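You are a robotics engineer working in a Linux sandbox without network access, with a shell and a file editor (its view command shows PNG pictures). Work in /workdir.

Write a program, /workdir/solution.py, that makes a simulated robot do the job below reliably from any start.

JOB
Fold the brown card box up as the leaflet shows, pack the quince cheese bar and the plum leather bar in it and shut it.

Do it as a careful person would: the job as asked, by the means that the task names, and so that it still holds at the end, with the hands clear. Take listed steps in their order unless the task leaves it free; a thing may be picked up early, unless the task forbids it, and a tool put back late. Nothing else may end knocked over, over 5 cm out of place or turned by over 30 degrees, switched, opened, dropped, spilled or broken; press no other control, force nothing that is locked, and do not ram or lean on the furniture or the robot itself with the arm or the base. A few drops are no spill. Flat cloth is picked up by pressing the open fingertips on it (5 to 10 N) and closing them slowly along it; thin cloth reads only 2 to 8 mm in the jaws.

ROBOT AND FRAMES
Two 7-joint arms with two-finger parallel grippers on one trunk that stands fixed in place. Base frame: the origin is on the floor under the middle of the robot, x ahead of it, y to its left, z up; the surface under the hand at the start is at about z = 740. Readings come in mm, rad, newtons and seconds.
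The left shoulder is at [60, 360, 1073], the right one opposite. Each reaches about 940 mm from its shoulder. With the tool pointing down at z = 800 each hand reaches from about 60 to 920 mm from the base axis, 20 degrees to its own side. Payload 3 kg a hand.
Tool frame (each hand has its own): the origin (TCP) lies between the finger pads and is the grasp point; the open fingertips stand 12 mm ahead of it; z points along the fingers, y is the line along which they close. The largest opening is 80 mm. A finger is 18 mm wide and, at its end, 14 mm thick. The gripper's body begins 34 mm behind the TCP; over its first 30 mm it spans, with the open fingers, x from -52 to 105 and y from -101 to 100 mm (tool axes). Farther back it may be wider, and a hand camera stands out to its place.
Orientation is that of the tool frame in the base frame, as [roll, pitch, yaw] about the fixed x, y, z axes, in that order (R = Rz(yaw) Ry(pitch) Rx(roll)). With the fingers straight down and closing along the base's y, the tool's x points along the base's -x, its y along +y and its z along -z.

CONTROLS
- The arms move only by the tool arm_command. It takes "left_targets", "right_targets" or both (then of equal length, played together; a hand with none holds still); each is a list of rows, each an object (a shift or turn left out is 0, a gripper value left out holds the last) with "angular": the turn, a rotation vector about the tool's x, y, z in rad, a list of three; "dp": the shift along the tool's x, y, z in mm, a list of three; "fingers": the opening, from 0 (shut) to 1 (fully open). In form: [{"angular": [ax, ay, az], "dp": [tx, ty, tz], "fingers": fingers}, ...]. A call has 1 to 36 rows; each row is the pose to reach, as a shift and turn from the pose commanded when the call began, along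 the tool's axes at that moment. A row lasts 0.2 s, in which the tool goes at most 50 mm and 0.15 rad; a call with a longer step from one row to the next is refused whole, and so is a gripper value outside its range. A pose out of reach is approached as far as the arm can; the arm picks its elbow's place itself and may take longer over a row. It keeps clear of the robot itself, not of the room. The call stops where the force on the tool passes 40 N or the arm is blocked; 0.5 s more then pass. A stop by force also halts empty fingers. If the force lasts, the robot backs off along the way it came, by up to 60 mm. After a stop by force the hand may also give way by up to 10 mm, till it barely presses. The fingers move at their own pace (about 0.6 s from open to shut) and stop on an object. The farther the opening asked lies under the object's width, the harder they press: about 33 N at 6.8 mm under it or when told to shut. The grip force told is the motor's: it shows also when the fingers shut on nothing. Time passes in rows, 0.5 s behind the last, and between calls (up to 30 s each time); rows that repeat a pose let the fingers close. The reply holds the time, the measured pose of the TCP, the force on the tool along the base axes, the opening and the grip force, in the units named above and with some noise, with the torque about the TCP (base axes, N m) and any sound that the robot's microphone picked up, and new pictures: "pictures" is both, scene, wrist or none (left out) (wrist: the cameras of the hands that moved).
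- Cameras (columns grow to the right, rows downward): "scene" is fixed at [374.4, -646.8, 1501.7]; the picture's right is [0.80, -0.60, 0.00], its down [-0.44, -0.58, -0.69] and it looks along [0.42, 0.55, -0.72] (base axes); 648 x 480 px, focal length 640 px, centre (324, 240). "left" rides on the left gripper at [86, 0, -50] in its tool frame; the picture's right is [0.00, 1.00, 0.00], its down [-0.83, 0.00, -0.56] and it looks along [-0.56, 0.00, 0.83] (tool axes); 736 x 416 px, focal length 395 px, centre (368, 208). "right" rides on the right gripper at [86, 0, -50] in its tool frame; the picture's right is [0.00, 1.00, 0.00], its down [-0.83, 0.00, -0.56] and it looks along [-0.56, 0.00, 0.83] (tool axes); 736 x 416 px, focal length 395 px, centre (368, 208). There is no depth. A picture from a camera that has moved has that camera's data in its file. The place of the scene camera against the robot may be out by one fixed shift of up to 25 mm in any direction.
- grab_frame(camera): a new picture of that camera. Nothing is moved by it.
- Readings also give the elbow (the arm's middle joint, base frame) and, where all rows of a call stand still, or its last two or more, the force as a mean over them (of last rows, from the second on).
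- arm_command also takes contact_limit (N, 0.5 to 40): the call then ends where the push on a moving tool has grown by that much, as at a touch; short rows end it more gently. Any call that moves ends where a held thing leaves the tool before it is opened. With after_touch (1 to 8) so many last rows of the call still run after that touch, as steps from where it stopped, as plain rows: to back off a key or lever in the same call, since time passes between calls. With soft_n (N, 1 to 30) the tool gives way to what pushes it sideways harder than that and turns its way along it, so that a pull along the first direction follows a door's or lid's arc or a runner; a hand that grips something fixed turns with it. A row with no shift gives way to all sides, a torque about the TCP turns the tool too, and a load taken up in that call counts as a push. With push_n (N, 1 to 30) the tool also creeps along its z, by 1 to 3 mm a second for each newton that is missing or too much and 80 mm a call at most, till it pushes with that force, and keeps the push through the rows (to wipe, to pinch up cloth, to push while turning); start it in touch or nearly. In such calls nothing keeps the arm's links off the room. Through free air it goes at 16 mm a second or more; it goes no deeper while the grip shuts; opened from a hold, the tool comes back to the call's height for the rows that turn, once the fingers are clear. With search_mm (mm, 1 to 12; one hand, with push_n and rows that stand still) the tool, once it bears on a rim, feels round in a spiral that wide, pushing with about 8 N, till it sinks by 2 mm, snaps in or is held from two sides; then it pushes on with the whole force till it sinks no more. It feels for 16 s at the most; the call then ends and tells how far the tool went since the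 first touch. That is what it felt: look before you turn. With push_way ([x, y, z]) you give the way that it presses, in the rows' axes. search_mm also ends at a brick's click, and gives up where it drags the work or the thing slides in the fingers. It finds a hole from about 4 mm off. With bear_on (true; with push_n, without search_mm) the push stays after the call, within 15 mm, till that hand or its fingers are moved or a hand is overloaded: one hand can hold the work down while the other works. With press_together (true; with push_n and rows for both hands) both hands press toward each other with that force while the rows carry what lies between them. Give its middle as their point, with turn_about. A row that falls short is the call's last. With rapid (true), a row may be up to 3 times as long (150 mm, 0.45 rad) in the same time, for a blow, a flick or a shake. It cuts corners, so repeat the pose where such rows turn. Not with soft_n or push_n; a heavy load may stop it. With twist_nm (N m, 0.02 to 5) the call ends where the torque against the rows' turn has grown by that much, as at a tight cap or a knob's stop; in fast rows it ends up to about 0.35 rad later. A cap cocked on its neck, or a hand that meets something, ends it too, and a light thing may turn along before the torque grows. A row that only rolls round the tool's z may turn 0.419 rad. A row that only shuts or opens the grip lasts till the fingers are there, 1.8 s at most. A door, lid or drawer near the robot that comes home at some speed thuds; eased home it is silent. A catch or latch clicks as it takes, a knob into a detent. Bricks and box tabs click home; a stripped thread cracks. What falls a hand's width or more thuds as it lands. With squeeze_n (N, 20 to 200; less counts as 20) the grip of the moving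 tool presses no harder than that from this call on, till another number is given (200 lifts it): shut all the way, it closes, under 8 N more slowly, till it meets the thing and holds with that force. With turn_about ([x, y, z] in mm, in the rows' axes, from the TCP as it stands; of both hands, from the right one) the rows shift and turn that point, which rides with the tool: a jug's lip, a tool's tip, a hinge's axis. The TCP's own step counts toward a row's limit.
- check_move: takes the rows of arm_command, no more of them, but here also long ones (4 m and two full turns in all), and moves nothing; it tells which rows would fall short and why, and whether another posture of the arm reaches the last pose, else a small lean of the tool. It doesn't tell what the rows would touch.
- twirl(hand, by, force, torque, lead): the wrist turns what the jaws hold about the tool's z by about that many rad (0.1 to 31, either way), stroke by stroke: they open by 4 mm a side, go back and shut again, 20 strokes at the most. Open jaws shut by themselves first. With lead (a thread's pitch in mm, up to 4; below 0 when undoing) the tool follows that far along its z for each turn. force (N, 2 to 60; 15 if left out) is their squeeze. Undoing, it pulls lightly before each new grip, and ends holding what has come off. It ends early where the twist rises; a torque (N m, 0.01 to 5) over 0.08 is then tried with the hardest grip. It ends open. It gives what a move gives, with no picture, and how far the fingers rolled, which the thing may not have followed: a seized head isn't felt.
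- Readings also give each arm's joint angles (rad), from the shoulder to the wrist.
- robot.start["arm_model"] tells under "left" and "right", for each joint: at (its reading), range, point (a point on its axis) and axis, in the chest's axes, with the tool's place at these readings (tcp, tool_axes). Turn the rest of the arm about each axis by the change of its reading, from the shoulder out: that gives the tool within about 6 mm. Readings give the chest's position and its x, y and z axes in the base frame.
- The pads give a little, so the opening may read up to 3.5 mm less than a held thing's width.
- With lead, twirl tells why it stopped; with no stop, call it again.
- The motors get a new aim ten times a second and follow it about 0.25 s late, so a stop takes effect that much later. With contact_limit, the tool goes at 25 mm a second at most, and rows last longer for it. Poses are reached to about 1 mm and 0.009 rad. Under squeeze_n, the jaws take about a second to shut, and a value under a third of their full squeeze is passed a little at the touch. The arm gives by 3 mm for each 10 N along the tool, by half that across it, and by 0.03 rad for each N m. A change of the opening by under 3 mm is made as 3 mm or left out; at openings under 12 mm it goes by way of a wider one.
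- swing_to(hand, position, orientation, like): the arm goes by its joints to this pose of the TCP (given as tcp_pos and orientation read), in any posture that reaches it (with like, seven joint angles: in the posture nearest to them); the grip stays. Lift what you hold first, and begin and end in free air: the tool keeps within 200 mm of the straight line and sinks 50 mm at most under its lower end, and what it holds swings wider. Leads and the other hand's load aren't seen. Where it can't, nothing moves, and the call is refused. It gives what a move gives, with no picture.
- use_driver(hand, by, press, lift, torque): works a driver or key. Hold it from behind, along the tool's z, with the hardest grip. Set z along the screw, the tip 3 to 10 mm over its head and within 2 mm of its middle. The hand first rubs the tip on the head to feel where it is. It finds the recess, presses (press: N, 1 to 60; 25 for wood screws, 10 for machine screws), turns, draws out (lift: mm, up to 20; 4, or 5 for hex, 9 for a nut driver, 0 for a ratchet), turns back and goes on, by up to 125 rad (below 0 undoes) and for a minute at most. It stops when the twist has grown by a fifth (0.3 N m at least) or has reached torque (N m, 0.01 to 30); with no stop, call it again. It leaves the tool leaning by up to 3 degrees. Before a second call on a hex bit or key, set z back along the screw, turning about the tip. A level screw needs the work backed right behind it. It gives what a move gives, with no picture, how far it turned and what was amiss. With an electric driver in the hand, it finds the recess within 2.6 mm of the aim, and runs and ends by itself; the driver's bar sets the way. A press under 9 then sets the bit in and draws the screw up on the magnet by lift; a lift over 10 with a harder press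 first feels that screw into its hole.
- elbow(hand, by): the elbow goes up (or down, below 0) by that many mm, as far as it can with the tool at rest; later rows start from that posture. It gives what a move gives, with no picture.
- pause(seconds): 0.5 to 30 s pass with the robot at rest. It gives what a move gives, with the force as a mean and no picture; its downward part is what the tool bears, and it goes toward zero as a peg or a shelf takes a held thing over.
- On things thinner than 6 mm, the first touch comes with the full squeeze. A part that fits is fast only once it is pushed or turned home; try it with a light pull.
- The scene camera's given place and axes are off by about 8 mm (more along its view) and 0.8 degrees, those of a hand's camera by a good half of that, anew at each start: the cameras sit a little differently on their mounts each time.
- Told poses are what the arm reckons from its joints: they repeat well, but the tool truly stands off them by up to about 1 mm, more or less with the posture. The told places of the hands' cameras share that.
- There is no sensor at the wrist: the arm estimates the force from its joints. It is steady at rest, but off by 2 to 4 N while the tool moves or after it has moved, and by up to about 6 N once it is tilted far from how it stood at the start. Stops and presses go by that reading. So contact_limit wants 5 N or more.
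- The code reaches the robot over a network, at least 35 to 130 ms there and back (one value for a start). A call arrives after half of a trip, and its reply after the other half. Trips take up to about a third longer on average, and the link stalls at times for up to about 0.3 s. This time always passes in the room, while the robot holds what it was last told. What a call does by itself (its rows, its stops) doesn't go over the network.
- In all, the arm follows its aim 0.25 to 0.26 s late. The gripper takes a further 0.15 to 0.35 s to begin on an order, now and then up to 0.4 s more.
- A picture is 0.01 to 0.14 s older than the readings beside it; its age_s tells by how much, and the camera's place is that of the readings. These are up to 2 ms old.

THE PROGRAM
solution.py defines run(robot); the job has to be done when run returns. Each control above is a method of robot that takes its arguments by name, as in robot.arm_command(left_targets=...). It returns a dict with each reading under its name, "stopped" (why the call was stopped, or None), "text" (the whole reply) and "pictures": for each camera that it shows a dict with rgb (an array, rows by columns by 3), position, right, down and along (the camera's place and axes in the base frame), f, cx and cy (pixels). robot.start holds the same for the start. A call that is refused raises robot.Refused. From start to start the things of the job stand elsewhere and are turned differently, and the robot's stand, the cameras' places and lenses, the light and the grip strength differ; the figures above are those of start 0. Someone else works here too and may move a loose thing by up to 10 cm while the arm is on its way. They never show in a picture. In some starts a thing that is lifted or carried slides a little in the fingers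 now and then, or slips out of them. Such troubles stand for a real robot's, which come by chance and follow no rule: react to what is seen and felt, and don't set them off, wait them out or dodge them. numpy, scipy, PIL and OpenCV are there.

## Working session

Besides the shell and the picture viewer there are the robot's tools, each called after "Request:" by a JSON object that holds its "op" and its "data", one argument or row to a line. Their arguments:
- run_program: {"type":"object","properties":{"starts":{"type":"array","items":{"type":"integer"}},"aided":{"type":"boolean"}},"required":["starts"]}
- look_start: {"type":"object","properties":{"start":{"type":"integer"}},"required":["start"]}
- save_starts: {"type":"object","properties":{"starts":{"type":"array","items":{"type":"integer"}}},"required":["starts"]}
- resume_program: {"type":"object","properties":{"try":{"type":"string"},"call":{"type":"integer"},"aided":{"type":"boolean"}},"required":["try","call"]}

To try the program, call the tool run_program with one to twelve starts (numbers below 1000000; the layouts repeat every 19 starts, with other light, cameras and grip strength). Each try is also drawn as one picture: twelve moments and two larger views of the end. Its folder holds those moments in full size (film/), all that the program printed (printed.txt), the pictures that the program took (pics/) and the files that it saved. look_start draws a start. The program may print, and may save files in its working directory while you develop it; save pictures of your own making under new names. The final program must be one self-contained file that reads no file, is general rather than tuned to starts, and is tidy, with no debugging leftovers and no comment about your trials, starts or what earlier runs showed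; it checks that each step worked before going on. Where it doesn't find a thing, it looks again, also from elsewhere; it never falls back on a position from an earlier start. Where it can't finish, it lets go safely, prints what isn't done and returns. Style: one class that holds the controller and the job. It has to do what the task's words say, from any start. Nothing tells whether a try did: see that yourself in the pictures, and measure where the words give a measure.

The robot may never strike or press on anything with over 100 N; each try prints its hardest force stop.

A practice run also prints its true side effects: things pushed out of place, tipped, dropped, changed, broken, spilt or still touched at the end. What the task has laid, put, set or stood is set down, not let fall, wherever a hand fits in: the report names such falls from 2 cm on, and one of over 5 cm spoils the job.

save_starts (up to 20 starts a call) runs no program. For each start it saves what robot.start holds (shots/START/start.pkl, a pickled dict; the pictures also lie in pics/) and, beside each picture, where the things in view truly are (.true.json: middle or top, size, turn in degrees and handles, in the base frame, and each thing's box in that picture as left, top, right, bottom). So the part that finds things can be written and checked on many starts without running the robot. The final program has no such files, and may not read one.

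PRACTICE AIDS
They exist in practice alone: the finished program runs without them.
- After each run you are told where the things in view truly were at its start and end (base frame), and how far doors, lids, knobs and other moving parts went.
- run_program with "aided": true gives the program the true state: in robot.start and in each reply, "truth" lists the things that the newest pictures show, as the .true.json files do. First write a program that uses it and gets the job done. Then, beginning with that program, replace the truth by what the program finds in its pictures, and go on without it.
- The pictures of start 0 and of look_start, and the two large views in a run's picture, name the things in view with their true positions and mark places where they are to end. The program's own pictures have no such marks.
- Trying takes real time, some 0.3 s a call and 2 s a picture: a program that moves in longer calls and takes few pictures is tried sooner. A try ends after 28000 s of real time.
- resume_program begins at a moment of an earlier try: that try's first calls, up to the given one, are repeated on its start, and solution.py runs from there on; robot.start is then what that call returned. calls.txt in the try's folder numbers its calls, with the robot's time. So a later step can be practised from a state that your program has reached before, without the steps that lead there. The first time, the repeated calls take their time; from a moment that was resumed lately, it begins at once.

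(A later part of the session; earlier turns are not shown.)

```bash
cd /workdir && wc -l src/* && cat src/a_head.py src/b_move.py
```

```text
  122 src/a_head.py
  143 src/b_move.py
  148 src/c_see.py
  140 src/d_find.py
  229 src/e_fold.py
  235 src/f_pack.py
    4 src/z_run.py
 1021 total
"""Folds a roll-end mailer box from its flat blank, packs two fruit bars in it and shuts it.

Box frame: the origin lies under the middle of the box's bottom, y points to the front wall.
Lengths are in mm, angles in degrees. A pose is (TCP position, tool axes, opening or None).
"""
import math
import re

import cv2
import numpy as np
from scipy.optimize import least_squares
from scipy.spatial.transform import Rotation

X, Y, Z = np.eye(3)
DOWN = np.diag([-1., 1., -1.])
TABLE = 740.
SIDE = {'left': 1, 'right': -1}
OTHER = {'left': 'right', 'right': 'left'}
BARS = ('quince cheese bar', 'plum leather bar')


def vec(*values):
    return np.array(values, float)


def unit(v):
    return v / np.linalg.norm(v)


def sin(angle):
    return math.sin(math.radians(angle))


def cos(angle):
    return math.cos(math.radians(angle))


def wrap(angle, period=360):
    return (angle + period / 2) % period - period / 2


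def spin(axis, angle):
    return cv2.Rodrigues(axis * math.radians(angle))[0]


def axes(z, x):
    z = unit(z)
    x = unit(x - z * (x @ z))
    return np.column_stack([x, np.cross(z, x), z])


def blank():
    """The panels, parents first: (parent, point on the crease, way out from it, flat outline)."""
    def strip(parent, way, half):
        return parent, vec(0, half[0][1], 1.5), way * Y, half + [(-x, y) for x, y in half[::-1]]

    def flank(parent, s, half):
        return parent, vec(s * half[0][0], 0, 1.5), s * X, [(s * x, y) for x, y in half]

    panels = {
        'base': strip(None, 0, [(91.5, -86.5), (91.5, 86.5)]),
        'front': strip('base', 1, [(92.7, 86.5), (92.7, 134.6)]),
        'top': strip('front', 1, [(88.3, 134.6), (88.3, 141.2)]),
        'inner': strip('top', 1, [(88, 141.2), (85.5, 186.3), (67, 186.3), (66, 190), (35, 190), (34, 186.3)]),
        'back': strip('base', -1, [(91, -86.5), (91, -134.7)]),
        'lid': strip('back', -1, [(87, -134.7), (87, -297.6)]),
        'flap': strip('lid', -1, [(82, -297.6), (70.5, -336.5)])}
    for s in (-1, 1):
        panels['side', s] = flank('base', s, [(91.5, -83.2), (139, -83.2), (139, 83.2), (91.5, 83.2)])
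        panels['wing', s] = flank('lid', s, [(87, -141), (100, -145), (111, -154), (120, -167), (126.7, -184),
                                             (126.7, -275), (87, -290)])
        for e, tip in ((1, 141.5), (-1, 137.5)):
            outline = [(93.5, 83.2), (93.5, tip), (127.3, tip), (137.3, tip - 20), (137.3, 83.2)]
            panels['ear', s, e] = ('side', s), vec(0, e * 83.2, 1.5), e * Y, [(s * x, e * y) for x, y in outline]
    return panels


def rim_samples():
    """Points along all outlines: their panel's number, their flat place and their direction."""
    rows = []
    for number, (_, _, _, outline) in enumerate(PANELS.values()):
        corners = np.array(outline, float)
        for a, b in zip(corners, np.roll(corners, -1, 0)):
            count = int(np.linalg.norm(b - a) / 5)
            rows += [(number, *(a + (b - a) * (k + .5) / count), 0, *unit(b - a), 0) for k in range(count)]
    rows = np.array(rows)
    return rows[:, 0].astype(int), rows[:, 1:4], rows[:, 4:]


PANELS = blank()
RIM_PANEL, RIM_POINT, RIM_WAY = rim_samples()


def unfold(box):
    """Turn and shift that take each flat panel to its place in the base frame."""
    placed = {'base': (spin(Z, box['yaw']), vec(box['x'], box['y'], TABLE))}
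    for name, (parent, hinge, out, _) in PANELS.items():
        if parent:
            turn, shift = placed[parent]
            fold = spin(vec(out[1], -out[0], 0), box.get(name, 0))
            placed[name] = turn @ fold, shift + turn @ (hinge - fold @ hinge)
    return placed


def carried(box, numbers, points):
    """Where these flat points of these panels are in the base frame."""
    turns, shifts = map(np.array, zip(*unfold(box).values()))
    return np.einsum('nij,nj->ni', turns[numbers], points) + shifts[numbers]


def sample(image, pixels):
    pixels = pixels.astype(np.float32)
    return cv2.remap(image, pixels[..., 0], pixels[..., 1], cv2.INTER_LINEAR)


class Hitch(Exception):
    """A move or a grip did not go as planned; the step is tried again."""


class Stuck(Exception):
    """The job cannot go on."""


class BoxPacker:
    def __init__(self, robot):
        self.robot, self.reply = robot, robot.start
        self.aim = {hand: self.measured(hand) for hand in SIDE}
        self.state = {}         # the box's x, y and yaw, its creases' angles, the cameras' mounting errors
        self.card_warmth = {hand: .11 for hand in SIDE}
        self.edge = self.table_end = None
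        self.bars = {}          # x, y and yaw of each bar when it was last seen

    # ------------------------------------------------------------------ moving

    def measured(self, hand):
        return (vec(*self.reply[hand + '_tcp_pos']),
                Rotation.from_euler('xyz', self.reply[hand + '_orientation']).as_matrix())

    def opening(self, hand):
        return self.reply[hand + '_opening']

    def wait(self, seconds):
        self.reply = self.robot.pause(seconds=seconds)

    def move(self, hand, *poses, stride=45, **options):
        """Takes the hand through these poses in straight lines."""
        rows, (start, start_turn) = [], self.aim[hand]
        for position, turn, opening in poses:
            swing = Rotation.from_matrix(start_turn.T @ turn).as_rotvec()
            count = math.ceil(max(np.linalg.norm(position - start) / stride, np.linalg.norm(swing) / .145, 1))
            rows += [(start + (position - start) * k / count,
                      start_turn @ Rotation.from_rotvec(swing * k / count).as_matrix(), opening)
                     for k in range(1, count + 1)]
            start, start_turn = position, turn
        while rows:
            rows = rows[self.send(hand, rows[:36], options):]
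        if np.linalg.norm(self.measured(hand)[0] - start) > 12:
            self.aim[hand] = self.measured(hand)
            raise Hitch(f'the {hand} hand fell short')

    def send(self, hand, rows, options):
        """One call of the arm; tells how many of the rows are done."""
        start, start_turn = self.aim[hand]
        targets = [{'dp': (start_turn.T @ (position - start)).tolist(),
                    'angular': Rotation.from_matrix(start_turn.T @ turn).as_rotvec().tolist(),
                    **({} if opening is None else {'fingers': min(max(opening / 80, 0), 1)})}
                   for position, turn, opening in rows]
        try:
            self.reply = self.robot.arm_command(**{hand + '_targets': targets}, **options)
        except self.robot.Refused as refusal:
            raise Hitch(f'a move of the {hand} hand was refused: {refusal}')
        stopped = self.reply['stopped']
        if not stopped:
            self.aim[hand] = rows[-1][:2]
            return len(rows)
        self.aim[hand] = self.measured(hand)
        row = re.search(r'row (\d+)', stopped)
        if row and 'left the tool' in stopped and 'squeeze_n' not in options:
            return int(row[1]) - 1
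        raise Hitch(f'the {hand} hand was stopped: {stopped}')

    @staticmethod
    def lean_and_heading(hand, turn):
        """Splits a tool orientation; the heading is counted within the range of that hand's wrist."""
        axis = np.cross(-Z, turn[:, 2])
        size = np.linalg.norm(axis)
        lean = axis / max(size, 1e-9) * math.atan2(size, -turn[2, 2])
        x = Rotation.from_rotvec(-lean).apply(turn[:, 0])
        middle = -65 * SIDE[hand]
        return lean, wrap(math.degrees(math.atan2(-x[1], -x[0])) - middle) + middle

    def over(self, hand, pose, clear):
        """The way to a pose: up to that height over the table, across, and down."""
        (start, start_turn), (end, end_turn, opening) = self.aim[hand], pose
        start, end = (vec(*p[:2], max(p[2], TABLE + clear)) for p in (start, end))
        (lean, heading), (end_lean, end_heading) = (self.lean_and_heading(hand, t) for t in (start_turn, end_turn))
        swing = np.linalg.norm(end_lean - lean) + math.radians(abs(end_heading - heading))
        count = math.ceil(max(np.linalg.norm(end - start) / 44, swing / .14, 1))
        way = [(start, start_turn, None)]
        for t in np.linspace(0, 1, count + 1)[1:]:
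            turn = Rotation.from_rotvec(lean + (end_lean - lean) * t).as_matrix()
            way.append((start + (end - start) * t, turn @ spin(Z, heading + (end_heading - heading) * t) @ DOWN, opening))
        return way + [pose]

    def hover(self, hand, position, camera_side):
        """Brings the open hand to rest, pointing down, high over the table."""
        pose = position, axes(-Z, camera_side), 80
        here, turn = self.aim[hand]
        if np.linalg.norm(here - position) > 12 or abs(turn - pose[1]).max() > .06 or self.opening(hand) < 78:
            self.move(hand, *self.over(hand, pose, 170), pose)
            self.aim[hand] = self.measured(hand)

    def rest(self, hand):
        self.hover(hand, vec(540, 420 * SIDE[hand], TABLE + 260), Y * SIDE[hand])

    def raised(self, hand, by, opening=None):
        position, turn = self.aim[hand]
        return position + Z * by, turn, opening

    def withdraw(self):
        """Both hands let go and draw back along their fingers."""
        for hand in SIDE:
            position, turn = self.aim[hand]
            if position[2] < TABLE + 220:
                try:
                    opened = position, turn, max(self.opening(hand) + 6, 40)
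                    back = 60 if turn[2, 2] < -.25 else 22
                    self.move(hand, opened, opened, opened, (position - back * turn[:, 2], turn, None))
                except Hitch as trouble:
                    print('While letting go,', trouble)

    def press(self, hand, pose, clear):
        """Comes down on the card, gently, with a pose that lies a few mm inside it."""
        self.move(hand, *self.over(hand, (pose[0] + 13 * Z, *pose[1:]), clear))
        self.move(hand, pose, pose, stride=3)

    def pinch(self, hand, pose, thickness=3):
        """Shuts the fingers at this pose and makes sure that they hold card."""
        self.move(hand, (*pose[:2], 0), squeeze_n=200)
        self.check_pinch(hand, thickness)

    def check_pinch(self, hand, thickness=3):
        if not -2 < self.opening(hand) - thickness < 3:
            raise Hitch(f'the {hand} hand has no hold of the card')

    @staticmethod
    def reach(hand, point):
        """The level line from that hand's shoulder to a point."""
        return vec(point[0] - 60, point[1] - 360 * SIDE[hand], 0)

    # ------------------------------------------------------------------ poses on the box

    def at(self, point, fingers, camera_side, opening=None, panel='base', angles=None):
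        """The pose with the fingertips at a point of a panel, all given as on the flat blank."""
        turn, shift = unfold({key: self.state[key] for key in ('x', 'y', 'yaw')} | (angles or {}))[panel]
        tool = turn @ axes(fingers, camera_side)
        return shift + turn @ vec(*point) - 12 * tool[:, 2], tool, opening

    def own_end(self, hand):
        """1 if the box's front is on that hand's side, -1 if its lid is."""
        return SIDE[hand] * (1 if cos(self.state['yaw']) > 0 else -1)

    def near_side(self):
        """The sign of the box's x on the side next to the robot."""
        return -self.own_end('left')
```

```bash
cd /workdir && cat src/e_fold.py
```

```text
    # ------------------------------------------------------------------ placing the box

    def standing_sides(self):
        return [s for s in (self.near_side(), -self.near_side()) if self.state.get(('side', s), 0) > 40]

    def is_at(self, inset, y, yaw, slack):
        askew = slack / 2 if self.state.get(('side', -1), 0) > 60 else 12
        return (abs(self.state['x'] - self.edge - inset) < slack and abs(self.state['y'] - y) < 25
                and abs(wrap(self.state['yaw'] - yaw)) < askew)

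    def bring(self, hand, inset, y, yaw, _):
        """Takes the box to this distance from the table's edge, this y and this yaw (0 or -180)."""
        goal = {'x': self.edge + inset, 'y': y, 'yaw': yaw}
        if standing := self.standing_sides():
            self.carry(hand, standing, goal)
        else:
            self.drag(hand, goal)
        self.state.update(goal)

    def drag(self, hand, goal):
        """Slides the flat blank under the open fingertips, farther than needed as they slip."""
        start, turn, _ = self.at((0, -30, -4), -Z, self.own_end(hand) * Y)
        end = start + (vec(goal['x'], goal['y'] - 30, start[2]) - start) / .87
        end_turn = spin(Z, wrap(goal['yaw'] - self.state['yaw']) / .7) @ turn
        self.press(hand, (start, turn, 80), 60)
        self.move(hand, (end, end_turn, None), stride=12)
        self.move(hand, self.raised(hand, 30))

    def carry(self, hand, standing, goal):
        """Slides the box by a side wall. In a half turn its short end passes on the far side."""
        turn = goal['yaw'] + 90 - wrap(self.state['yaw'] + 90)
        s, camera_side = standing[0], self.own_end(hand) * Y
        if abs(turn) > 50:
            s, camera_side = min(standing), -Y
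        wall = 'side', s
        angle = self.state[wall]

        def pose(opening, height=24, angle=angle):
            return self.at((s * (91.5 + height), -50, 1.5), -s * X, camera_side, opening, wall, {wall: angle})

        self.move(hand, *self.over(hand, pose(34, 75), 90), pose(34))
        self.pinch(hand, pose(0))
        grip, tool, _ = pose(0, angle=max(angle, min(angle + 7, 88)))
        pivot = self.at((0, -70, 0), -Z, Y)[0]
        self.state.update(goal)
        shift = self.at((0, -70, 0), -Z, Y)[0] - pivot
        way = [(grip, tool, 0)]
        for t in np.linspace(0, 1, 4 + int(abs(turn) / 8))[1:]:
            swung = spin(Z, turn * t)
            bulge = vec(-50, -35, 0) * abs(turn) / 180 * math.sqrt(abs(sin(180 * t))) + 2 * Z * (t < 1)
            way.append((pivot + shift * t + bulge + swung @ (grip - pivot), swung @ tool, 0))
        self.move(hand, *way, pose(0))
        self.move(hand, pose(34))
        self.move(hand, pose(34, 75))

    def hold(self, hand, y, top):
        """Presses the box onto the table at this y, where its card is that high."""
        self.look_unmoved(hand)
        self.press(hand, self.at((0, y, top - 5), -Z, self.own_end(hand) * Y, 50), 110)

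    def look_unmoved(self, hand, back=215):
        x, y, yaw = (self.state[key] for key in ('x', 'y', 'yaw'))
        view = self.look(hand, back)
        if math.hypot(self.state['x'] - x, self.state['y'] - y) > 8 or abs(wrap(self.state['yaw'] - yaw)) > 4:
            raise Hitch('the box has moved')
        return view

    # ------------------------------------------------------------------ folding

    def bend_up(self, hand, name, y, grip):
        """Takes a side or wing that overhangs the table's edge and bends it up."""
        _, hinge, out, _ = PANELS[name]

        def pose(angle, opening, radius=grip):
            return self.at(hinge + y * Y + out * radius, -out, self.own_end(hand) * Y, opening, name, {name: angle})

        self.move(hand, *self.over(hand, pose(90, 50, 90), 90), pose(55, 50, 75), pose(20, 50, 58), pose(20, 50))
        self.pinch(hand, pose(20, 0))
        self.move(hand, *[pose(angle, 0) for angle in np.linspace(20, 103, 11)[1:]])
        self.move(hand, pose(80, 0), pose(62, 0), pose(60, 40), pose(60, 40), pose(70, 60, 70))
        self.state[name] = 52

    def press_over(self, hand, name, y, narrowest):
        """One finger pins the card while the other folds a bent side or wing far over, so that it stays up."""
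        _, hinge, out, _ = PANELS[name]

        def fork(lean, opening, height=-8):
            span = 14 + opening / 2
            point = hinge + y * Y + out * (span * cos(lean) - 54) + Z * (1.5 + height + span * sin(lean))
            return self.at(point, out * sin(lean) - Z * cos(lean), self.own_end(hand) * Y, opening)

        closing = [fork(min(12 + 2.5 * k, 27), opening) for k, opening in enumerate(np.linspace(76, narrowest, 14))]
        self.move(hand, *self.over(hand, fork(10, 80, 55), 90), fork(10, 80, 3))
        self.move(hand, fork(10, 80, -2), fork(10, 80), fork(10, 80), *closing)
        self.wait(6)
        self.move(hand, *closing[-3:2:-2], fork(17, 68, 5), fork(10, 68, 60))
        self.state[name] = 81 if name[0] == 'side' else 93

    def open_ears(self, view, e):
        """The ears at that end that do not stand in yet."""
        ears = [('ear', s, e) for s in (self.near_side(), -self.near_side())]
        self.state.update({ear: self.ear_angle(view, ear) for ear in ears})
        return [ear for ear in ears if self.state[ear] < 78]

    def fold_ears(self, hand, e):
        self.hold(OTHER[hand], -180 if e > 0 else 170, 3)
        for ear in self.open_ears(self.look_unmoved(hand), e):
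            s, start = ear[1], self.state[ear]

            def pose(angle, opening, up=0):
                return self.at((s * (119.5 + up), e * 125, 1.5), -s * X, e * Y, opening, ear, {('side', s): 83, ear: angle})

            self.move(hand, *self.over(hand, pose(start, 40, 40), 90), pose(start, 40))
            self.pinch(hand, pose(start, 0))
            self.move(hand, *[pose(angle, 0) for angle in np.arange(147, start, -8)[::-1]])
            self.wait(3)
            self.move(hand, *[pose(angle, 0) for angle in range(138, 89, -8)], pose(90, 30), pose(90, 30, 45))
            self.state[ear] = 83
        self.move(OTHER[hand], self.raised(OTHER[hand], 60))

    def lift(self, hand, name, x, y, highest, rest):
        """Takes a flat panel by its end beside the table's edge, with the hand level, and swings it up."""
        out, camera_side = self.near_side() * X, self.own_end(hand) * Y
        tips = x * out + vec(0, y, 1.5)

        def pose(angle, opening, back=0):
            return self.at(tips + back * out, -out, camera_side, opening, name, {name: angle})

        way_in = [self.at(tips + 24 * out + up * Z, -out * sin(tilt) - Z * cos(tilt), camera_side, 36)
                  for tilt, up in ((0, 130), (45, 90), (80, 50))]
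        self.move(hand, *self.over(hand, way_in[0], 130), *way_in[1:], pose(0, 36, 24), pose(0, 36, 24), pose(0, 36))
        self.pinch(hand, pose(0, 0))
        self.move(hand, *[pose(angle, 0) for angle in np.arange(highest, 0, -8)[::-1]])
        self.check_pinch(hand)
        self.wait(2)
        self.move(hand, *[pose(angle, 0) for angle in np.arange(rest, highest, 8)[::-1]], pose(rest, 20))
        self.move(hand, pose(rest, 20, 24), pose(rest, 20, 24), *way_in[::-1])
        self.state[name] = rest

    def crease_back(self):
        """Tips the tray onto its back wall, which folds that wall up, and sets it down again."""
        hand, hinge = 'left', PANELS['back'][1]

        def pose(angle, opening, up=0):
            tipped = spin(X, angle)
            return self.at(hinge + tipped @ (vec(0, 83.2, 24 + up) - hinge), tipped @ -Z, self.near_side() * X, opening)

        self.move(hand, *self.over(hand, pose(0, 40, 50), 100), pose(0, 40))
        self.pinch(hand, pose(0, 0), thickness=9.5)
        arc = [pose(angle, 0) for angle in np.linspace(0, 92, 13)]
        self.move(hand, *arc[1:])
        self.wait(1)
        self.move(hand, *arc[-2::-1])
        self.move(hand, *[pose(0, 40)] * 3, pose(0, 40, 60))
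        self.state['back'] = 30

    def lay_lid_down(self):
        """Presses the lid back onto the table, where its wings and its flap are folded."""
        start = self.state['back'] + 12

        def pose(angle, up):
            point = vec(0, -86.5 - 100 * cos(angle), 100 * sin(angle) + up)
            return self.at(point, -Z, Y, 50)

        self.hold('right', 83, 52)
        self.move('left', *self.over('left', pose(start, 20), 220))
        self.move('left', *[pose(angle, 5) for angle in np.linspace(start, 0, 8)], stride=8)
        self.move('left', pose(0, -1), pose(0, -1), stride=3)
        self.wait(4)
        self.move('left', pose(0, 130))
        self.move('right', self.raised('right', 60))
        self.state['back'] = 0

    def pin_sides(self, hand):
        """Presses on the back ears and draws them together, which sets the sides upright."""
        def pose(z, opening):
            return self.at((0, -87, z), vec(0, sin(17), -cos(17)), -Y, opening)

        self.look_unmoved(hand)
        self.move(hand, *self.over(hand, pose(60, 80), 100))
        self.move(hand, pose(52, 80), pose(44, 80), stride=4)
        self.move(hand, pose(42, 74), pose(40, 68), pose(38, 63), pose(36, 60), pose(35, 60), pose(35, 60), stride=4)
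        self.state.update({('side', s): 90 for s in (-1, 1)})

    def roll_front(self):
        """Pushes the front wall up, rolls it over the ears and squeezes it till its tabs click in."""
        hand = 'right'

        def jaws(corner, opening, lean, shut=False):
            """corner: y and z of the inner finger's pad corner."""
            y, z = corner + vec(cos(lean), -sin(lean)) * opening / 2
            return self.at((0, y, z), vec(0, -sin(lean), -cos(lean)), self.near_side() * X, 0 if shut else opening)

        def knuckle(corner):
            return jaws(corner + 14 * vec(cos(20), -sin(20)), 50, 20)

        def on_front(angle, radius=88):
            return knuckle(vec(86.5, 1.5) + radius * vec(cos(angle), sin(angle)) + 1.5 * vec(sin(angle), -cos(angle)))

        def on_inner(angle, radius):
            top = min(.8 * angle, 90)
            corner = vec(86.5, 49.6) + 6.6 * vec(-sin(top), cos(top))
            corner += radius * vec(-sin(angle), cos(angle)) + 1.5 * vec(cos(angle), sin(angle))
            lean = np.interp(angle, (100, 150), (20, 0))
            return knuckle(corner) if angle <= 70 else jaws(corner, min(50, (88 - corner[0]) / cos(lean)), lean)

        def squeeze(lean, opening, z=14):
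            return jaws(vec(88, z) - opening * vec(cos(lean), -sin(lean)), opening, lean, shut=True)

        self.pin_sides('left')
        self.look_unmoved(hand)
        start = max(self.state['front'], 22)
        self.move(hand, *self.over(hand, on_front(start - 3, 125), 120))
        self.move(hand, knuckle(vec(86.5 + 125 * cos(start), 85 * sin(start))),
                  *[on_front(angle) for angle in np.linspace(start, 90, 9)])
        for stage in (((10, 36), (20, 36), (30, 36), (45, 36), (60, 37), (70, 38), (80, 34), (90, 34)),
                      ((100, 35), (110, 37), (120, 39), (130, 42), (140, 44), (148, 44)), ((157, 40), (165, 38))):
            self.move(hand, *[on_inner(*point) for point in stage], stride=8)
        for lean, opening in ((0, 18), (4, 16), (8, 14), (12, 12), (6, 11), (0, 10)) * 2:
            self.move(hand, squeeze(lean, opening))
            if lean == 0 and self.opening(hand) < 10.5:
                break
        self.move(hand, squeeze(0, 10, 10))
        self.move(hand, (*squeeze(0, 10)[:2], 40))
        self.move(hand, self.raised(hand, 120))
        self.move('left', self.raised('left', 60))
        self.state.update(front=90, top=85, inner=95)
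        self.state.update({('ear', s, 1): 90 for s in (-1, 1)})
```

```bash
cd /workdir && cat src/f_pack.py src/z_run.py; cat dev/hook.py; cat dev/ed.py; cat build.sh
```

```text
    # ------------------------------------------------------------------ the bars

    def rake(self, bar):
        """Draws a bar that lies too far off for an upright grip toward the left arm, with a fingertip on it."""
        point = vec(bar['x'], bar['y'], 0)
        left_line = self.reach('left', point)
        hand = min(SIDE, key=lambda hand: np.linalg.norm(self.reach(hand, point)))
        line = self.reach(hand, point)
        tilt = np.interp(np.linalg.norm(line), (780, 815, 845, 865, 885), (0, 10, 20, 30, 38))
        turn = axes(unit(line) * sin(tilt) - Z * cos(tilt), vec(cos(15), -sin(15), 0))
        start = point - 4 * unit(line) + Z * (TABLE + 16.5 + abs(turn[2, :2]) @ (9, 14)) - 12 * turn[:, 2]
        end = start - unit(left_line) * (np.linalg.norm(left_line) - 725)
        self.rest(OTHER[hand])
        self.move(hand, *self.over(hand, (start + 50 * Z - 60 * unit(line), turn, 0), 170), (start + 10 * Z, turn, 0))
        self.move(hand, (start, turn, 0), (start, turn, 0), stride=5)
        self.move(hand, (end, turn, 0), stride=12)
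        self.move(hand, self.raised(hand, 50))
        bar['x'], bar['y'] = end[:2] + 12 * turn[:2, 2]

    def in_box(self, bar):
        """A bar's x and y in the box frame."""
        return (spin(Z, -self.state['yaw']) @ vec(bar['x'] - self.state['x'], bar['y'] - self.state['y'], 0))[:2]

    def carry_bar(self, name, goal, clear):
        """Takes a bar up by that much and sets it down where goal() tells."""
        hand, bar = 'left', self.bars[name]

        def pose(place, up, opening):
            level = 3 * (max(abs(self.in_box(place))) < 85)
            heading = wrap(place['yaw'] + 60, 180) - 60
            return vec(place['x'], place['y'], TABLE + level + 20 + up), spin(Z, heading) @ DOWN, opening

        def set_down(place):
            self.move(hand, *self.over(hand, pose(place, 8, 0), 20 + clear), pose(place, 0, 0), squeeze_n=20)
            self.move(hand, pose(place, 0, 55))
            self.move(hand, pose(place, 80, 55), squeeze_n=200)
            self.bars[name] = dict(place)

        wide = 58 if max(abs(self.in_box(bar))) < 85 else 70
        self.move(hand, *self.over(hand, pose(bar, 30, wide), 120), pose(bar, 0, wide))
        self.move(hand, pose(bar, 0, 0), squeeze_n=20)
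        if not 43 < self.opening(hand) < 53:
            raise Hitch(f'the {name} is not in the fingers')
        try:
            place = goal()
            self.move(hand, *self.over(hand, pose(place, clear - 3, 0), 20 + clear), squeeze_n=20)
            place = goal()
            if np.linalg.norm(self.reach(hand, (place['x'], place['y']))) > 785:
                raise Hitch(f'the place for the {name} is out of reach')
            set_down(place)
        except Hitch:
            self.bars[name] = dict(bar, x=self.aim[hand][0][0], y=self.aim[hand][0][1])
            if self.opening(hand) > 40 and self.reply[hand + '_finger_force'] > 8:
                set_down(bar)
            raise

    def put_bar(self, name, goal, slack, clear):
        """Brings a bar to where goal() tells, within this slack across and along it."""
        for _ in range(8):
            try:
                place, bar = goal(), self.find_bar(name)
                off = spin(Z, -place['yaw']) @ vec(bar['x'] - place['x'], bar['y'] - place['y'], 0)
                if (abs(off[1]) < slack and abs(off[0]) < 1.6 * slack and bar['misfit'] < 2.5
                        and abs(wrap(bar['yaw'] - place['yaw'], 180)) < slack):
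                    return
                if np.linalg.norm(self.reach('left', (bar['x'], bar['y']))) > 790:
                    self.rake(bar)
                else:
                    self.carry_bar(name, goal, clear)
            except Hitch as trouble:
                print(f'Moving the {name}:', trouble)
                self.withdraw()
        raise Stuck(f'the {name} is not in its place')

    def park_bars(self):
        """Lays the bars side by side beyond the room that the folding needs."""
        spots = [{'x': self.edge + inset, 'y': min(self.table_end - 68, 325), 'yaw': 90} for inset in (178, 263)]
        for name in BARS:
            if name not in self.bars:
                self.find_bar(name)
        names = sorted(BARS, key=lambda name: np.linalg.norm(self.reach('left', (self.bars[name]['x'], self.bars[name]['y']))))
        second = self.bars[names[1]]
        spots.sort(key=lambda spot: -math.hypot(spot['x'] - second['x'], spot['y'] - second['y']))
        for name, spot in zip(names, spots):
            self.put_bar(name, lambda: spot, 15, 26)

    def pack(self, name, x, place):
        def goal():
            self.look('right', 400)
            middle = self.at((x, -5, 0), -Z, Y)[0]
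            return {'x': middle[0], 'y': middle[1], 'yaw': self.state['yaw'] + 90}

        self.step('the box is not ready for packing', ('right', 400), lambda _: self.is_at(*place), place, None)
        self.put_bar(name, goal, 8, 62)

    # ------------------------------------------------------------------ shutting

    def shut(self):
        """The left hand swings the lid up; the right lowers it while the left turns the flap in."""
        back, lid, flap = (self.state.get(name, 0) for name in ('back', 'lid', 'flap'))
        flap = max(flap, 75 - back - lid)

        def on_flap(t, opening, out=0):
            angles = {'back': back + (90 - back) * min(1.15 * t, 1), 'lid': lid + (35 - lid) * t ** 3,
                      'flap': flap + (50 - flap) * t}
            return self.at((-30, -315.6 - out, 1.5), Y, -X, opening, 'flap', angles)

        def astride(gap):
            """One finger behind the back wall, the other on the lid, which is open by gap degrees."""
            along, up, closing = vec(cos(gap), sin(gap)), vec(-sin(gap), cos(gap)), vec(cos(25), sin(25))
            y, z = vec(-86.5, 49.7) + 56.9 * along + (1.5 + max(0, 14 * sin(gap - 25))) * up - 30 * closing
            return self.at((30, y, z), vec(0, sin(25), -cos(25)), -X, 60)

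        def guide(y, z):
            """The shut fingers' inner corner at this point."""
            return self.at((0, y + 9 * cos(10), z - 9 * sin(10)), vec(0, -sin(10), -cos(10)), Y, 0)

        def lower(gaps, enough):
            for gap in gaps:
                self.move('right', astride(gap), stride=2)
                if self.measured('right')[0][2] < astride(enough)[0][2]:
                    break

        self.move('left', *self.over('left', on_flap(0, 56, 55), 130 + 2 * back), on_flap(0, 56))
        self.pinch('left', on_flap(0, 0))
        self.move('left', *[on_flap(t, 0) for t in np.linspace(0, 1, 16)[1:]])
        self.check_pinch('left')
        self.state.update(back=86, lid=39, flap=52)
        self.look_unmoved('right', 330)
        position, turn, _ = astride(55)
        self.move('right', *self.over('right', (position + vec(0, -60, 10), turn, 60), 140), astride(55))
        self.move('left', *[on_flap(1, 40)] * 3, on_flap(1, 40, 60))
        self.move('right', *[astride(gap) for gap in (50, 45, 40, 35, 30, 25, 21, 17)], stride=4)
        self.move('left', on_flap(1, 40, 120), *self.over('left', guide(150, 150), 150), guide(112, 72))
        self.move('left', guide(98, 70), guide(85, 62), guide(73, 57), stride=5)
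        lower((13, 10, 7, 4, 1), 9.5)
        self.move('left', guide(100, 62))
        lower((3, 0, -3), 1.5)
        self.move('left', guide(140, 80))
        self.move('right', (self.aim['right'][0] + vec(0, -100, 160), turn, None))
        self.state.update(back=88, lid=92, flap=87)

    def press_lid(self):
        self.press('left', self.at((0, 55, 49), -Z, Y, 50), 120)
        self.move('left', self.raised('left', 50))

    def lid_gap(self):
        return 180 - self.state.get('back', 0) - self.state.get('lid', 0)

    # ------------------------------------------------------------------ the job

    def step(self, lack, sight, done, place, action):
        """Looks, brings the box to the step's place and acts, till a look shows that the step is done."""
        hand, tries = sight[0], 3
        for _ in range(12):
            try:
                self.rest(OTHER[hand])
                if done(self.look(*sight)):
                    return
                if not tries:
                    break
                if self.is_at(*place):
                    action()
                    tries -= 1
                else:
                    self.bring(hand, *place)
            except Hitch as trouble:
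                print(f'While {lack}:', trouble)
                self.withdraw()
        raise Stuck(lack)

    def stand_up(self, hand, name, place):
        """Bends a side or wing at the table's edge and presses it over till it stays upright."""
        y, grip, narrowest, least = (0, 22, 24, 77) if name[0] == 'side' else (-232, 18, 13, 90)
        sight = hand, 190 - y, {name: (0, 102)}, 30 * name[1]
        self.step(f'a {name[0]} is not bent', sight, lambda _: self.state[name] > 40, place,
                  lambda: self.bend_up(hand, name, y, grip))
        self.step(f'a {name[0]} does not stand', sight, lambda _: self.state[name] > least, place,
                  lambda: self.press_over(hand, name, y, narrowest))

    def fold_tray(self):
        self.stand_up('right', ('side', -1), (87, -160, 0, 10))
        self.stand_up('right', ('side', 1), (87, -180, -180, 10))
        place = 66, -60, -180, 6
        for hand, e in (('right', 1), ('left', -1)):
            self.step('the ears are not folded in', (hand, 215), lambda view: not self.open_ears(view, e), place,
                      lambda: self.fold_ears(hand, e))
        self.step('the front wall is not raised', ('right', 240, {'front': (0, 90)}), lambda _: self.state['front'] > 19,
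                  (66, -60, -180, 4), lambda: self.lift('right', 'front', 78.5, 121.5, 58, 30))
        self.step('the front wall is not locked', ('right', 215, {'front': (15, 93)}), lambda _: self.state['front'] > 80,
                  (66, -60, -180, 12), self.roll_front)
        self.step('the back wall is not raised', ('left', 330, {'back': (0, 60)}), lambda _: self.state['back'] > 14,
                  (66, -60, -180, 20), self.crease_back)

    def fold_lid(self):
        self.step('the lid does not lie flat', ('left', 330, {'back': (0, 60)}), lambda _: self.state['back'] < 3,
                  (66, -60, -180, 20), self.lay_lid_down)
        self.step('the flap is not bent', ('left', 410, {'flap': (0, 75)}), lambda _: self.state['flap'] > 38,
                  (49, -125, -180, 4), lambda: self.lift('left', 'flap', 61, -321.6, 88, 50))
        self.stand_up('left', ('wing', 1), (87, -80, -180, 10))
        self.stand_up('right', ('wing', -1), (87, 80, 0, 10))

    def pack_and_shut(self):
        for name, x in zip(BARS, (-35, 35)):
            self.pack(name, x, (87, 80, 0, 20))
        self.step('the box is not shut', ('left', 190, {'lid': (0, 96), 'back': (0, 90)}, 0, 280),
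                  lambda _: self.lid_gap() < 5, (90, 190, 0, 12),
                  lambda: self.press_lid() if self.lid_gap() < 15 else self.shut())

    def find_everything(self):
        for _ in range(3):
            try:
                return self.survey()
            except Hitch as trouble:
                print('While looking round:', trouble)
        raise Stuck('the flat box cannot be found')

    def work(self):
        stages = [('finding the things', self.find_everything), ('making room', self.park_bars),
                  ('folding the tray', self.fold_tray), ('folding the lid', self.fold_lid),
                  ('packing and shutting', self.pack_and_shut)]
        try:
            while stages:
                stages[0][1]()
                stages.pop(0)
            print('The box is folded, packed and shut.')
        except (Stuck, Hitch) as trouble:
            print(f'Given up: {trouble}. Not done:', ', '.join(name for name, _ in stages))
            self.withdraw()
        for hand in SIDE:
            try:
                self.rest(hand)
            except Hitch as trouble:
                print('While clearing the hands,', trouble)


def run(robot):
    BoxPacker(robot).work()


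# ---- development only
import pickle, traceback
NAMES = {'front wall': 'front', 'wall top': 'top', 'inner wall': 'inner', 'back wall': 'back', 'lid': 'lid', 'lid flap': 'flap'}
for _w, _s in (('right', -1), ('left', 1)):
    NAMES.update({_w + ' side': ('side', _s), _w + ' lid wing': ('wing', _s), _w + ' front ear': ('ear', _s, 1), _w + ' back ear': ('ear', _s, -1)})
def short(k): return k if isinstance(k, str) else k[0][0] + ''.join('+' if v > 0 else '-' for v in k[1:])
class Spy:
    def __init__(s, robot):
        s.robot = robot; s.start = robot.start; s.Refused = robot.Refused; s.T = {}; s.n = 0; s.log = []; s.note(robot.start)
    def note(s, r):
        for t in r.get('truth') or []: s.T[t['name'].replace('brown card box ', '')] = t
    def __getattr__(s, name):
        def call(**kw):
            r = getattr(s.robot, name)(**kw); s.n += 1; s.note(r)
            if name == 'grab_frame': return r
            for l in r['text'].split('\n'):
                if any(w in l for w in ('reach', 'heard', 'stopped')): s.say('  !! %d %s' % (s.n, l[:170]), True)
            s.say('    c%d t%.0f ' % (s.n, r['time_s']) + ' '.join('%s%s o%.1f F%s' % (h[0], np.round(r[h + '_tcp_pos']).astype(int).tolist(), r[h + '_opening'], np.round(r[h + '_ft_force']).astype(int).tolist()) for h in SIDE if h + '_targets' in kw)
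                  + ' ' + ' '.join('%s=%.0f' % (short(NAMES[k]), t['now']) for k, t in s.T.items() if k in NAMES and abs(t['now']) > 1.5) + (' box%s' % (s.T['brown card box']['centre'] + [s.T['brown card box']['yaw']]) if 'brown card box' in s.T else ''))
            return r
        return call
    def say(s, text, loud=False):
        open('trace.txt', 'a').write(text + '\n')
        if loud: print(text)
class Dev(BoxPacker):
    HELP = True
    def truth(self):
        T = self.robot.T
        if 'brown card box' not in T: return None
        b = T['brown card box']; st = {'x': b['centre'][0], 'y': b['centre'][1], 'yaw': wrap(b['yaw'] - 180)}
        st.update({v: T[k]['now'] for k, v in NAMES.items() if k in T})
        return st
    def picture(self, hand):
        view = super().picture(hand)
        self.robot.log.append({'n': self.robot.n, 'hand': hand, 'position': view['position'], 'state': dict(self.state), 'truth': self.truth(), 'warmth': dict(self.card_warmth), 'edge': (self.edge, self.table_end),
                               'reply': {k: v for k, v in self.reply.items() if k not in ('pictures', 'text', 'truth')}, 'bars': {n: self.robot.T.get(n) for n in BARS}, 'stack': [f.name for f in traceback.extract_stack()[-6:-1]]})
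        return view
    def locate(self, view, loose):
        state, share = super().locate(view, loose)
        self.robot.log[-1].update(loose=loose, result=dict(state), share=share)
        t = self.truth()
        msg = '  look %d %s t%.0f sh%.2f (%.0f %.0f %.1f) ' % (self.robot.n, view['hand'][0], self.reply['time_s'], share, state['x'] - self.edge, state['y'], wrap(state['yaw'])) + ' '.join('%s=%.0f' % (short(k), state[k]) for k in loose)
        if t is None: self.robot.say(msg, share < .8); return state, share
        err = {k: wrap(state.get(k, 0) - t[k]) for k in ('x', 'y', 'yaw', *loose) if k in t}
        bad = share < .66 or any(abs(v) > (3.5 if k in ('x', 'y') else 2 if k == 'yaw' else 6) for k, v in err.items())
        self.robot.say(msg + ' err ' + ' '.join('%s%.1f' % (short(k), v) for k, v in err.items()) + (' BAD' if bad else ''), bad)
        if bad and self.HELP:
            self.robot.say('     truth ' + ' '.join('%s=%.0f' % (short(k), v) for k, v in t.items() if abs(v) > 2))
            return {**state, **{k: (v if abs(v) > 3 or k in ('x', 'y', 'yaw') else 0) for k, v in t.items()}}, 1
        return state, share
    def ear_angle(self, view, ear):
        a = super().ear_angle(view, ear); t = self.truth()
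        self.robot.log[-1].setdefault('ears', []).append(ear)
        if t is None or ear not in t: self.robot.say('  ear %s %.0f' % (short(ear), a)); return a
        self.robot.say('  ear %s %.0f true %.1f' % (short(ear), a, t[ear]), abs(a - t[ear]) > 4)
        return t[ear] if self.HELP else a
    def find_bar(self, name):
        bar = super().find_bar(name); t = self.robot.T.get(name)
        err = (bar['x'] - t['centre'][0], bar['y'] - t['centre'][1], wrap(bar['yaw'] - t['yaw'], 180)) if t else (0, 0, 0)
        self.robot.say('  bar %d %s (%.0f %.0f %.0f) misfit %.1f err %.1f %.1f %.1f' % (self.robot.n, name[0], bar['x'], bar['y'], bar['yaw'], bar['misfit'], *err), max(map(abs, err)) > 3.5)
        return bar
    def survey(self):
        super().survey(); t = self.truth() or self.state
        self.robot.say('survey t%.0f edge %.0f end %.0f err %.1f %.1f %.1f' % (self.reply['time_s'], self.edge, self.table_end, *[wrap(self.state[k] - t[k]) for k in ('x', 'y', 'yaw')]), True)
    def step(self, lack, *a):
        n = self.robot.n
        super().step(lack, *a); t = self.truth() or self.state
        new = {k: round(v) for k, v in t.items() if k in PANELS}; old = getattr(self, 'shown', {}); self.shown = new
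        self.robot.say('ok c%d t%.0f %s | ' % (self.robot.n, self.reply['time_s'], lack.replace(' is not', '').replace(' does not', '').replace('the ', '')) + ' '.join('%s=%d' % (short(k), v) for k, v in new.items() if abs(v - old.get(k, 0)) > 2), True)
        self.keep()
    def keep(self):
        pickle.dump(self.robot.log, open('log.pkl', 'wb'))
        self.marks = getattr(self, 'marks', {}); self.marks[self.robot.n] = {k: getattr(self, k) for k in ('state', 'card_warmth', 'edge', 'table_end', 'bars', 'aim')}
        self.marks[self.robot.n] = pickle.loads(pickle.dumps(self.marks[self.robot.n]))
        pickle.dump(self.marks, open('marks.pkl', 'wb'))
def run(robot):
    j = Dev(Spy(robot))
    try: j.work()
    finally: j.keep()
def sub(p,a,b):
    p=p if '/' in p else 'src/'+{'a':'a_head','b':'b_move','c':'c_see','d':'d_find','e':'e_fold','f':'f_pack'}[p]+'.py'
    s=open(p).read()
    if a not in s: print('MISSING in',p,':',a[:70]); return
    if s.count(a)>1: print('MULTI',s.count(a),p,a[:70])
    open(p,'w').write(s.replace(a,b))
def between(p,a,b,new):
    p=p if '/' in p else 'src/'+{'a':'a_head','b':'b_move','c':'c_see','d':'d_find','e':'e_fold','f':'f_pack'}[p]+'.py'
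    s=open(p).read(); i=s.index(a); k=s.index(b,i) if b else len(s); open(p,'w').write(s[:i]+new+s[k:])
#!/bin/sh
# build.sh final | dev [extra files]
cd /workdir
if [ "$1" = final ]; then cat src/[a-f]_*.py src/z_run.py > solution.py; else shift; cat src/[a-f]_*.py dev/hook.py "$@" > solution.py; fi
python3 -c "import ast;ast.parse(open('/workdir/solution.py').read())" && wc -l solution.py
```

```bash
cd /workdir && cat src/c_see.py
```

```text
    # ------------------------------------------------------------------ seeing

    def picture(self, hand):
        return self.prepared(hand, self.robot.grab_frame(camera=hand)['pictures'][hand])

    def prepared(self, hand, shot):
        """A picture with its warmth (red against blue) and the part that no gripper hides."""
        rgb = cv2.GaussianBlur(np.asarray(shot['rgb'], np.float32), (0, 0), .7)
        view = dict(shot, hand=hand, rgb=rgb, warmth=(rgb[..., 0] - rgb[..., 2]) / (rgb.sum(2) + 25))
        rows, columns = np.indices(rgb.shape[:2])
        aside, opening = abs(columns - shot['cx']), self.reply[hand + '_opening']
        seen = (rows < 300) | (aside < 1.7 * opening - 30) | (aside > 2 * opening + 80 + (rows - 300))
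        seen = seen.astype(np.float32)
        position, turn = self.measured(OTHER[hand])
        parts = [(0, 0, -10, 12), (0, 40, -15, 22), (0, -40, -15, 22), (86, 0, -55, 32), (45, 0, -80, 32)]
        parts += [(0, y, -70, 48) for y in (-70, -35, 0, 35, 70)] + [(0, 0, -z, 70) for z in (140, 200, 260)]
        for *centre, radius in parts:
            pixel, depth = self.project(view, position + turn @ centre, depth=True)
            if depth > radius:
                cv2.circle(seen, tuple(map(int, pixel)), int(shot['f'] * radius / depth), 0, -1)
        view['seen'] = seen
        return view

    def camera(self, view, state=None):
        """Place and axes of a view's camera, corrected for how it really sits on its hand."""
        told = np.column_stack([view['right'], view['down'], view['along']])
        mount = vec(*[(state or self.state).get((view['hand'], k), 0) for k in range(6)])
        return view['position'] + told @ mount[:3], told @ spin(mount[3:], 1)

    def project(self, view, points, state=None, depth=False):
        position, turn = self.camera(view, state)
        local = (points - position) @ turn
        pixels = view['f'] * local[..., :2] / np.maximum(local[..., 2:], 20) + (view['cx'] - .5, view['cy'] - .5)
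        return (pixels, local[..., 2]) if depth else pixels

    def on_level(self, view, pixels, height):
        """The points at this height over the table that these pixels show."""
        position, turn = self.camera(view)
        flat = (np.asarray(pixels, float) - (view['cx'] - .5, view['cy'] - .5)) / view['f']
        rays = np.concatenate([flat, np.ones_like(flat[..., :1])], -1) @ turn.T
        return position + rays * (TABLE + height - position[2]) / rays[..., 2:]

    def from_above(self, view, image, xs, ys, height):
        """The image redrawn on a level grid."""
        grid = np.stack(np.meshgrid(xs, ys, [TABLE + height], indexing='ij'), -1)[:, :, 0]
        return sample(image, self.project(view, grid))

    def card(self, view):
        """From 0 where there is no card to 1 where there is."""
        return np.clip((view['warmth'] - self.card_warmth[view['hand']]) / .05 + 1.7, 0, 1).astype(np.float32)

    def faces(self, state):
        """The outlines of the card's lower face, its middle and its upper face."""
        return [np.c_[PANELS[name][3], np.full(len(PANELS[name][3]), z)] @ turn.T + shift
                for name, (turn, shift) in unfold(state).items() for z in (0, 1.5, 3)]

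    def silhouette(self, view, state):
        mask = np.zeros(view['seen'].shape, np.float32)
        faces = self.faces(state)
        pixels = np.round(16 * self.project(view, np.concatenate(faces), state)).astype(np.int32)
        for face in np.split(pixels, np.cumsum([len(face) for face in faces])[:-1]):
            cv2.fillPoly(mask, [face], 1, shift=4)
        return mask

    def contour(self, view, state):
        """The rim samples that lie on the silhouette: panel numbers, flat points, outward normals."""
        mask = self.silhouette(view, state)
        low, high, ahead = (self.project(view, carried(state, RIM_PANEL, RIM_POINT + step), state)
                            for step in (0, 3 * Z, RIM_WAY))
        along = ahead - low
        length = np.linalg.norm(along, axis=1, keepdims=True)
        found = []
        for sign in (-1, 1):
            normal = sign * along[:, ::-1] * (1, -1) / np.maximum(length, 1e-6)
            upper = (((high - low) * normal).sum(1) > 0)[:, None]
            line = np.where(upper, high, low)[:, None] + normal[:, None] * vec(2, 4, 6, -4)[:, None]
            keep = (sample(mask, line[:, :3]).max(1) < .3) & (sample(view['seen'], line).min(1) > .99)
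            keep &= length[:, 0] > .25
            found.append((RIM_PANEL[keep], (RIM_POINT + upper * 3 * Z)[keep], normal[keep]))
        return [np.concatenate(part) for part in zip(*found)]

    def edge_offsets(self, view, pixels, normals, reach):
        """How far out from each pixel the card ends; nan where it does not within reach."""
        steps = np.arange(-reach - 3, reach + 4)
        line = pixels[:, None] + normals[:, None] * steps[:, None]
        card, seen = sample(self.card(view), line), sample(view['seen'], line)
        drop = card[:, :-6] + card[:, 1:-5] + card[:, 2:-4] - card[:, 4:-2] - card[:, 5:-1] - card[:, 6:]
        drop *= (seen[:, :-6] > .99) & (seen[:, 6:] > .99)
        best = (drop * (1 - .5 * (steps[3:-3] / (reach + 1)) ** 2)).argmax(1)
        rows = np.arange(len(best))
        near = card[rows[:, None], best[:, None] + np.arange(1, 6)]
        return np.where(drop[rows, best] > 1.8, steps[best + 3] + near.sum(1) - 2.5, np.nan)

    def fit(self, views, state, spread, reaches=(16, 10, 6, 4, 3, 3)):
        """Draws the model's silhouette onto the card's edges; gives it with the share that fits.

        spread names the values that may change, each with how far it is likely to be off.
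        """
        start, state, share = state, dict(state), 0
        prior = np.diag(1 / vec(*spread.values()) ** 2)
        for reach in reaches:
            slopes, offsets = [], []
            for view in views:
                numbers, points, normals = self.contour(view, state)
                if len(numbers) < 25:
                    return state, 0
                trials = [state] + [{**state, key: state.get(key, 0) + .1} for key in spread]
                pixels, *nudged = [self.project(view, carried(t, numbers, points), t) for t in trials]
                slopes.append(np.column_stack([((p - pixels) * normals).sum(1) / .1 for p in nudged]))
                offsets.append(self.edge_offsets(view, pixels, normals, reach))
            slopes, offsets = np.concatenate(slopes), np.concatenate(offsets)
            found = np.isfinite(offsets)
            slopes, offsets = slopes[found], offsets[found]
            drift = vec(*[state.get(key, 0) - start.get(key, 0) for key in spread])
            change = np.zeros(len(spread))
            for scale in (reach, reach / 2, reach / 4):
                weights = .3 / (1 + ((offsets - slopes @ change) / scale) ** 2) ** 2
                change = np.linalg.solve((slopes.T * weights) @ slopes + prior,
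                                         (slopes.T * weights) @ offsets - prior @ drift)
            state.update({key: state.get(key, 0) + step for key, step in zip(spread, change)})
            share = (abs(offsets - slopes @ change) < 1.5).sum() / len(found)
        return state, share

    def search(self, view, state):
        """The place and turn at which the box, folded as it is, covers the most card in the view."""
        cell, half = 4, 90
        xs, ys = np.arange(0, 1500, cell), np.arange(-1000, 800, cell)
        votes = self.from_above(view, (2 * self.card(view) - 1) * view['seen'], xs, ys, 3)
        votes[xs > 1100] = 0
        eye = self.camera(view)[0]
        best = -np.inf, state
        for yaw in range(0, 360, 3):
            shape = np.zeros((2 * half + 1, 2 * half + 1), np.float32)
            for face in self.faces({**state, 'yaw': yaw})[2::3]:
                level = eye + (face - eye) * (TABLE + 3 - eye[2]) / np.minimum(face[:, 2:] - eye[2], -50)
                corners = (level[:, 1::-1] - (state['y'], state['x'])) / cell + half
                cv2.fillPoly(shape, [np.round(corners).astype(np.int32)], 1)
            _, score, _, (column, row) = cv2.minMaxLoc(cv2.matchTemplate(votes, shape, cv2.TM_CCORR))
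            if score > best[0]:
                best = score, {**state, 'x': float(xs[row + half]), 'y': float(ys[column + half]), 'yaw': yaw}
        return best[1]

    def sweep(self, view, state, name, angles):
        """The state with the one of these angles of a crease that covers the most card."""
        votes = (2 * self.card(view) - 1) * view['seen']
        return max(({**state, name: angle} for angle in angles),
                   key=lambda trial: float((self.silhouette(view, trial) * votes).sum()))
```

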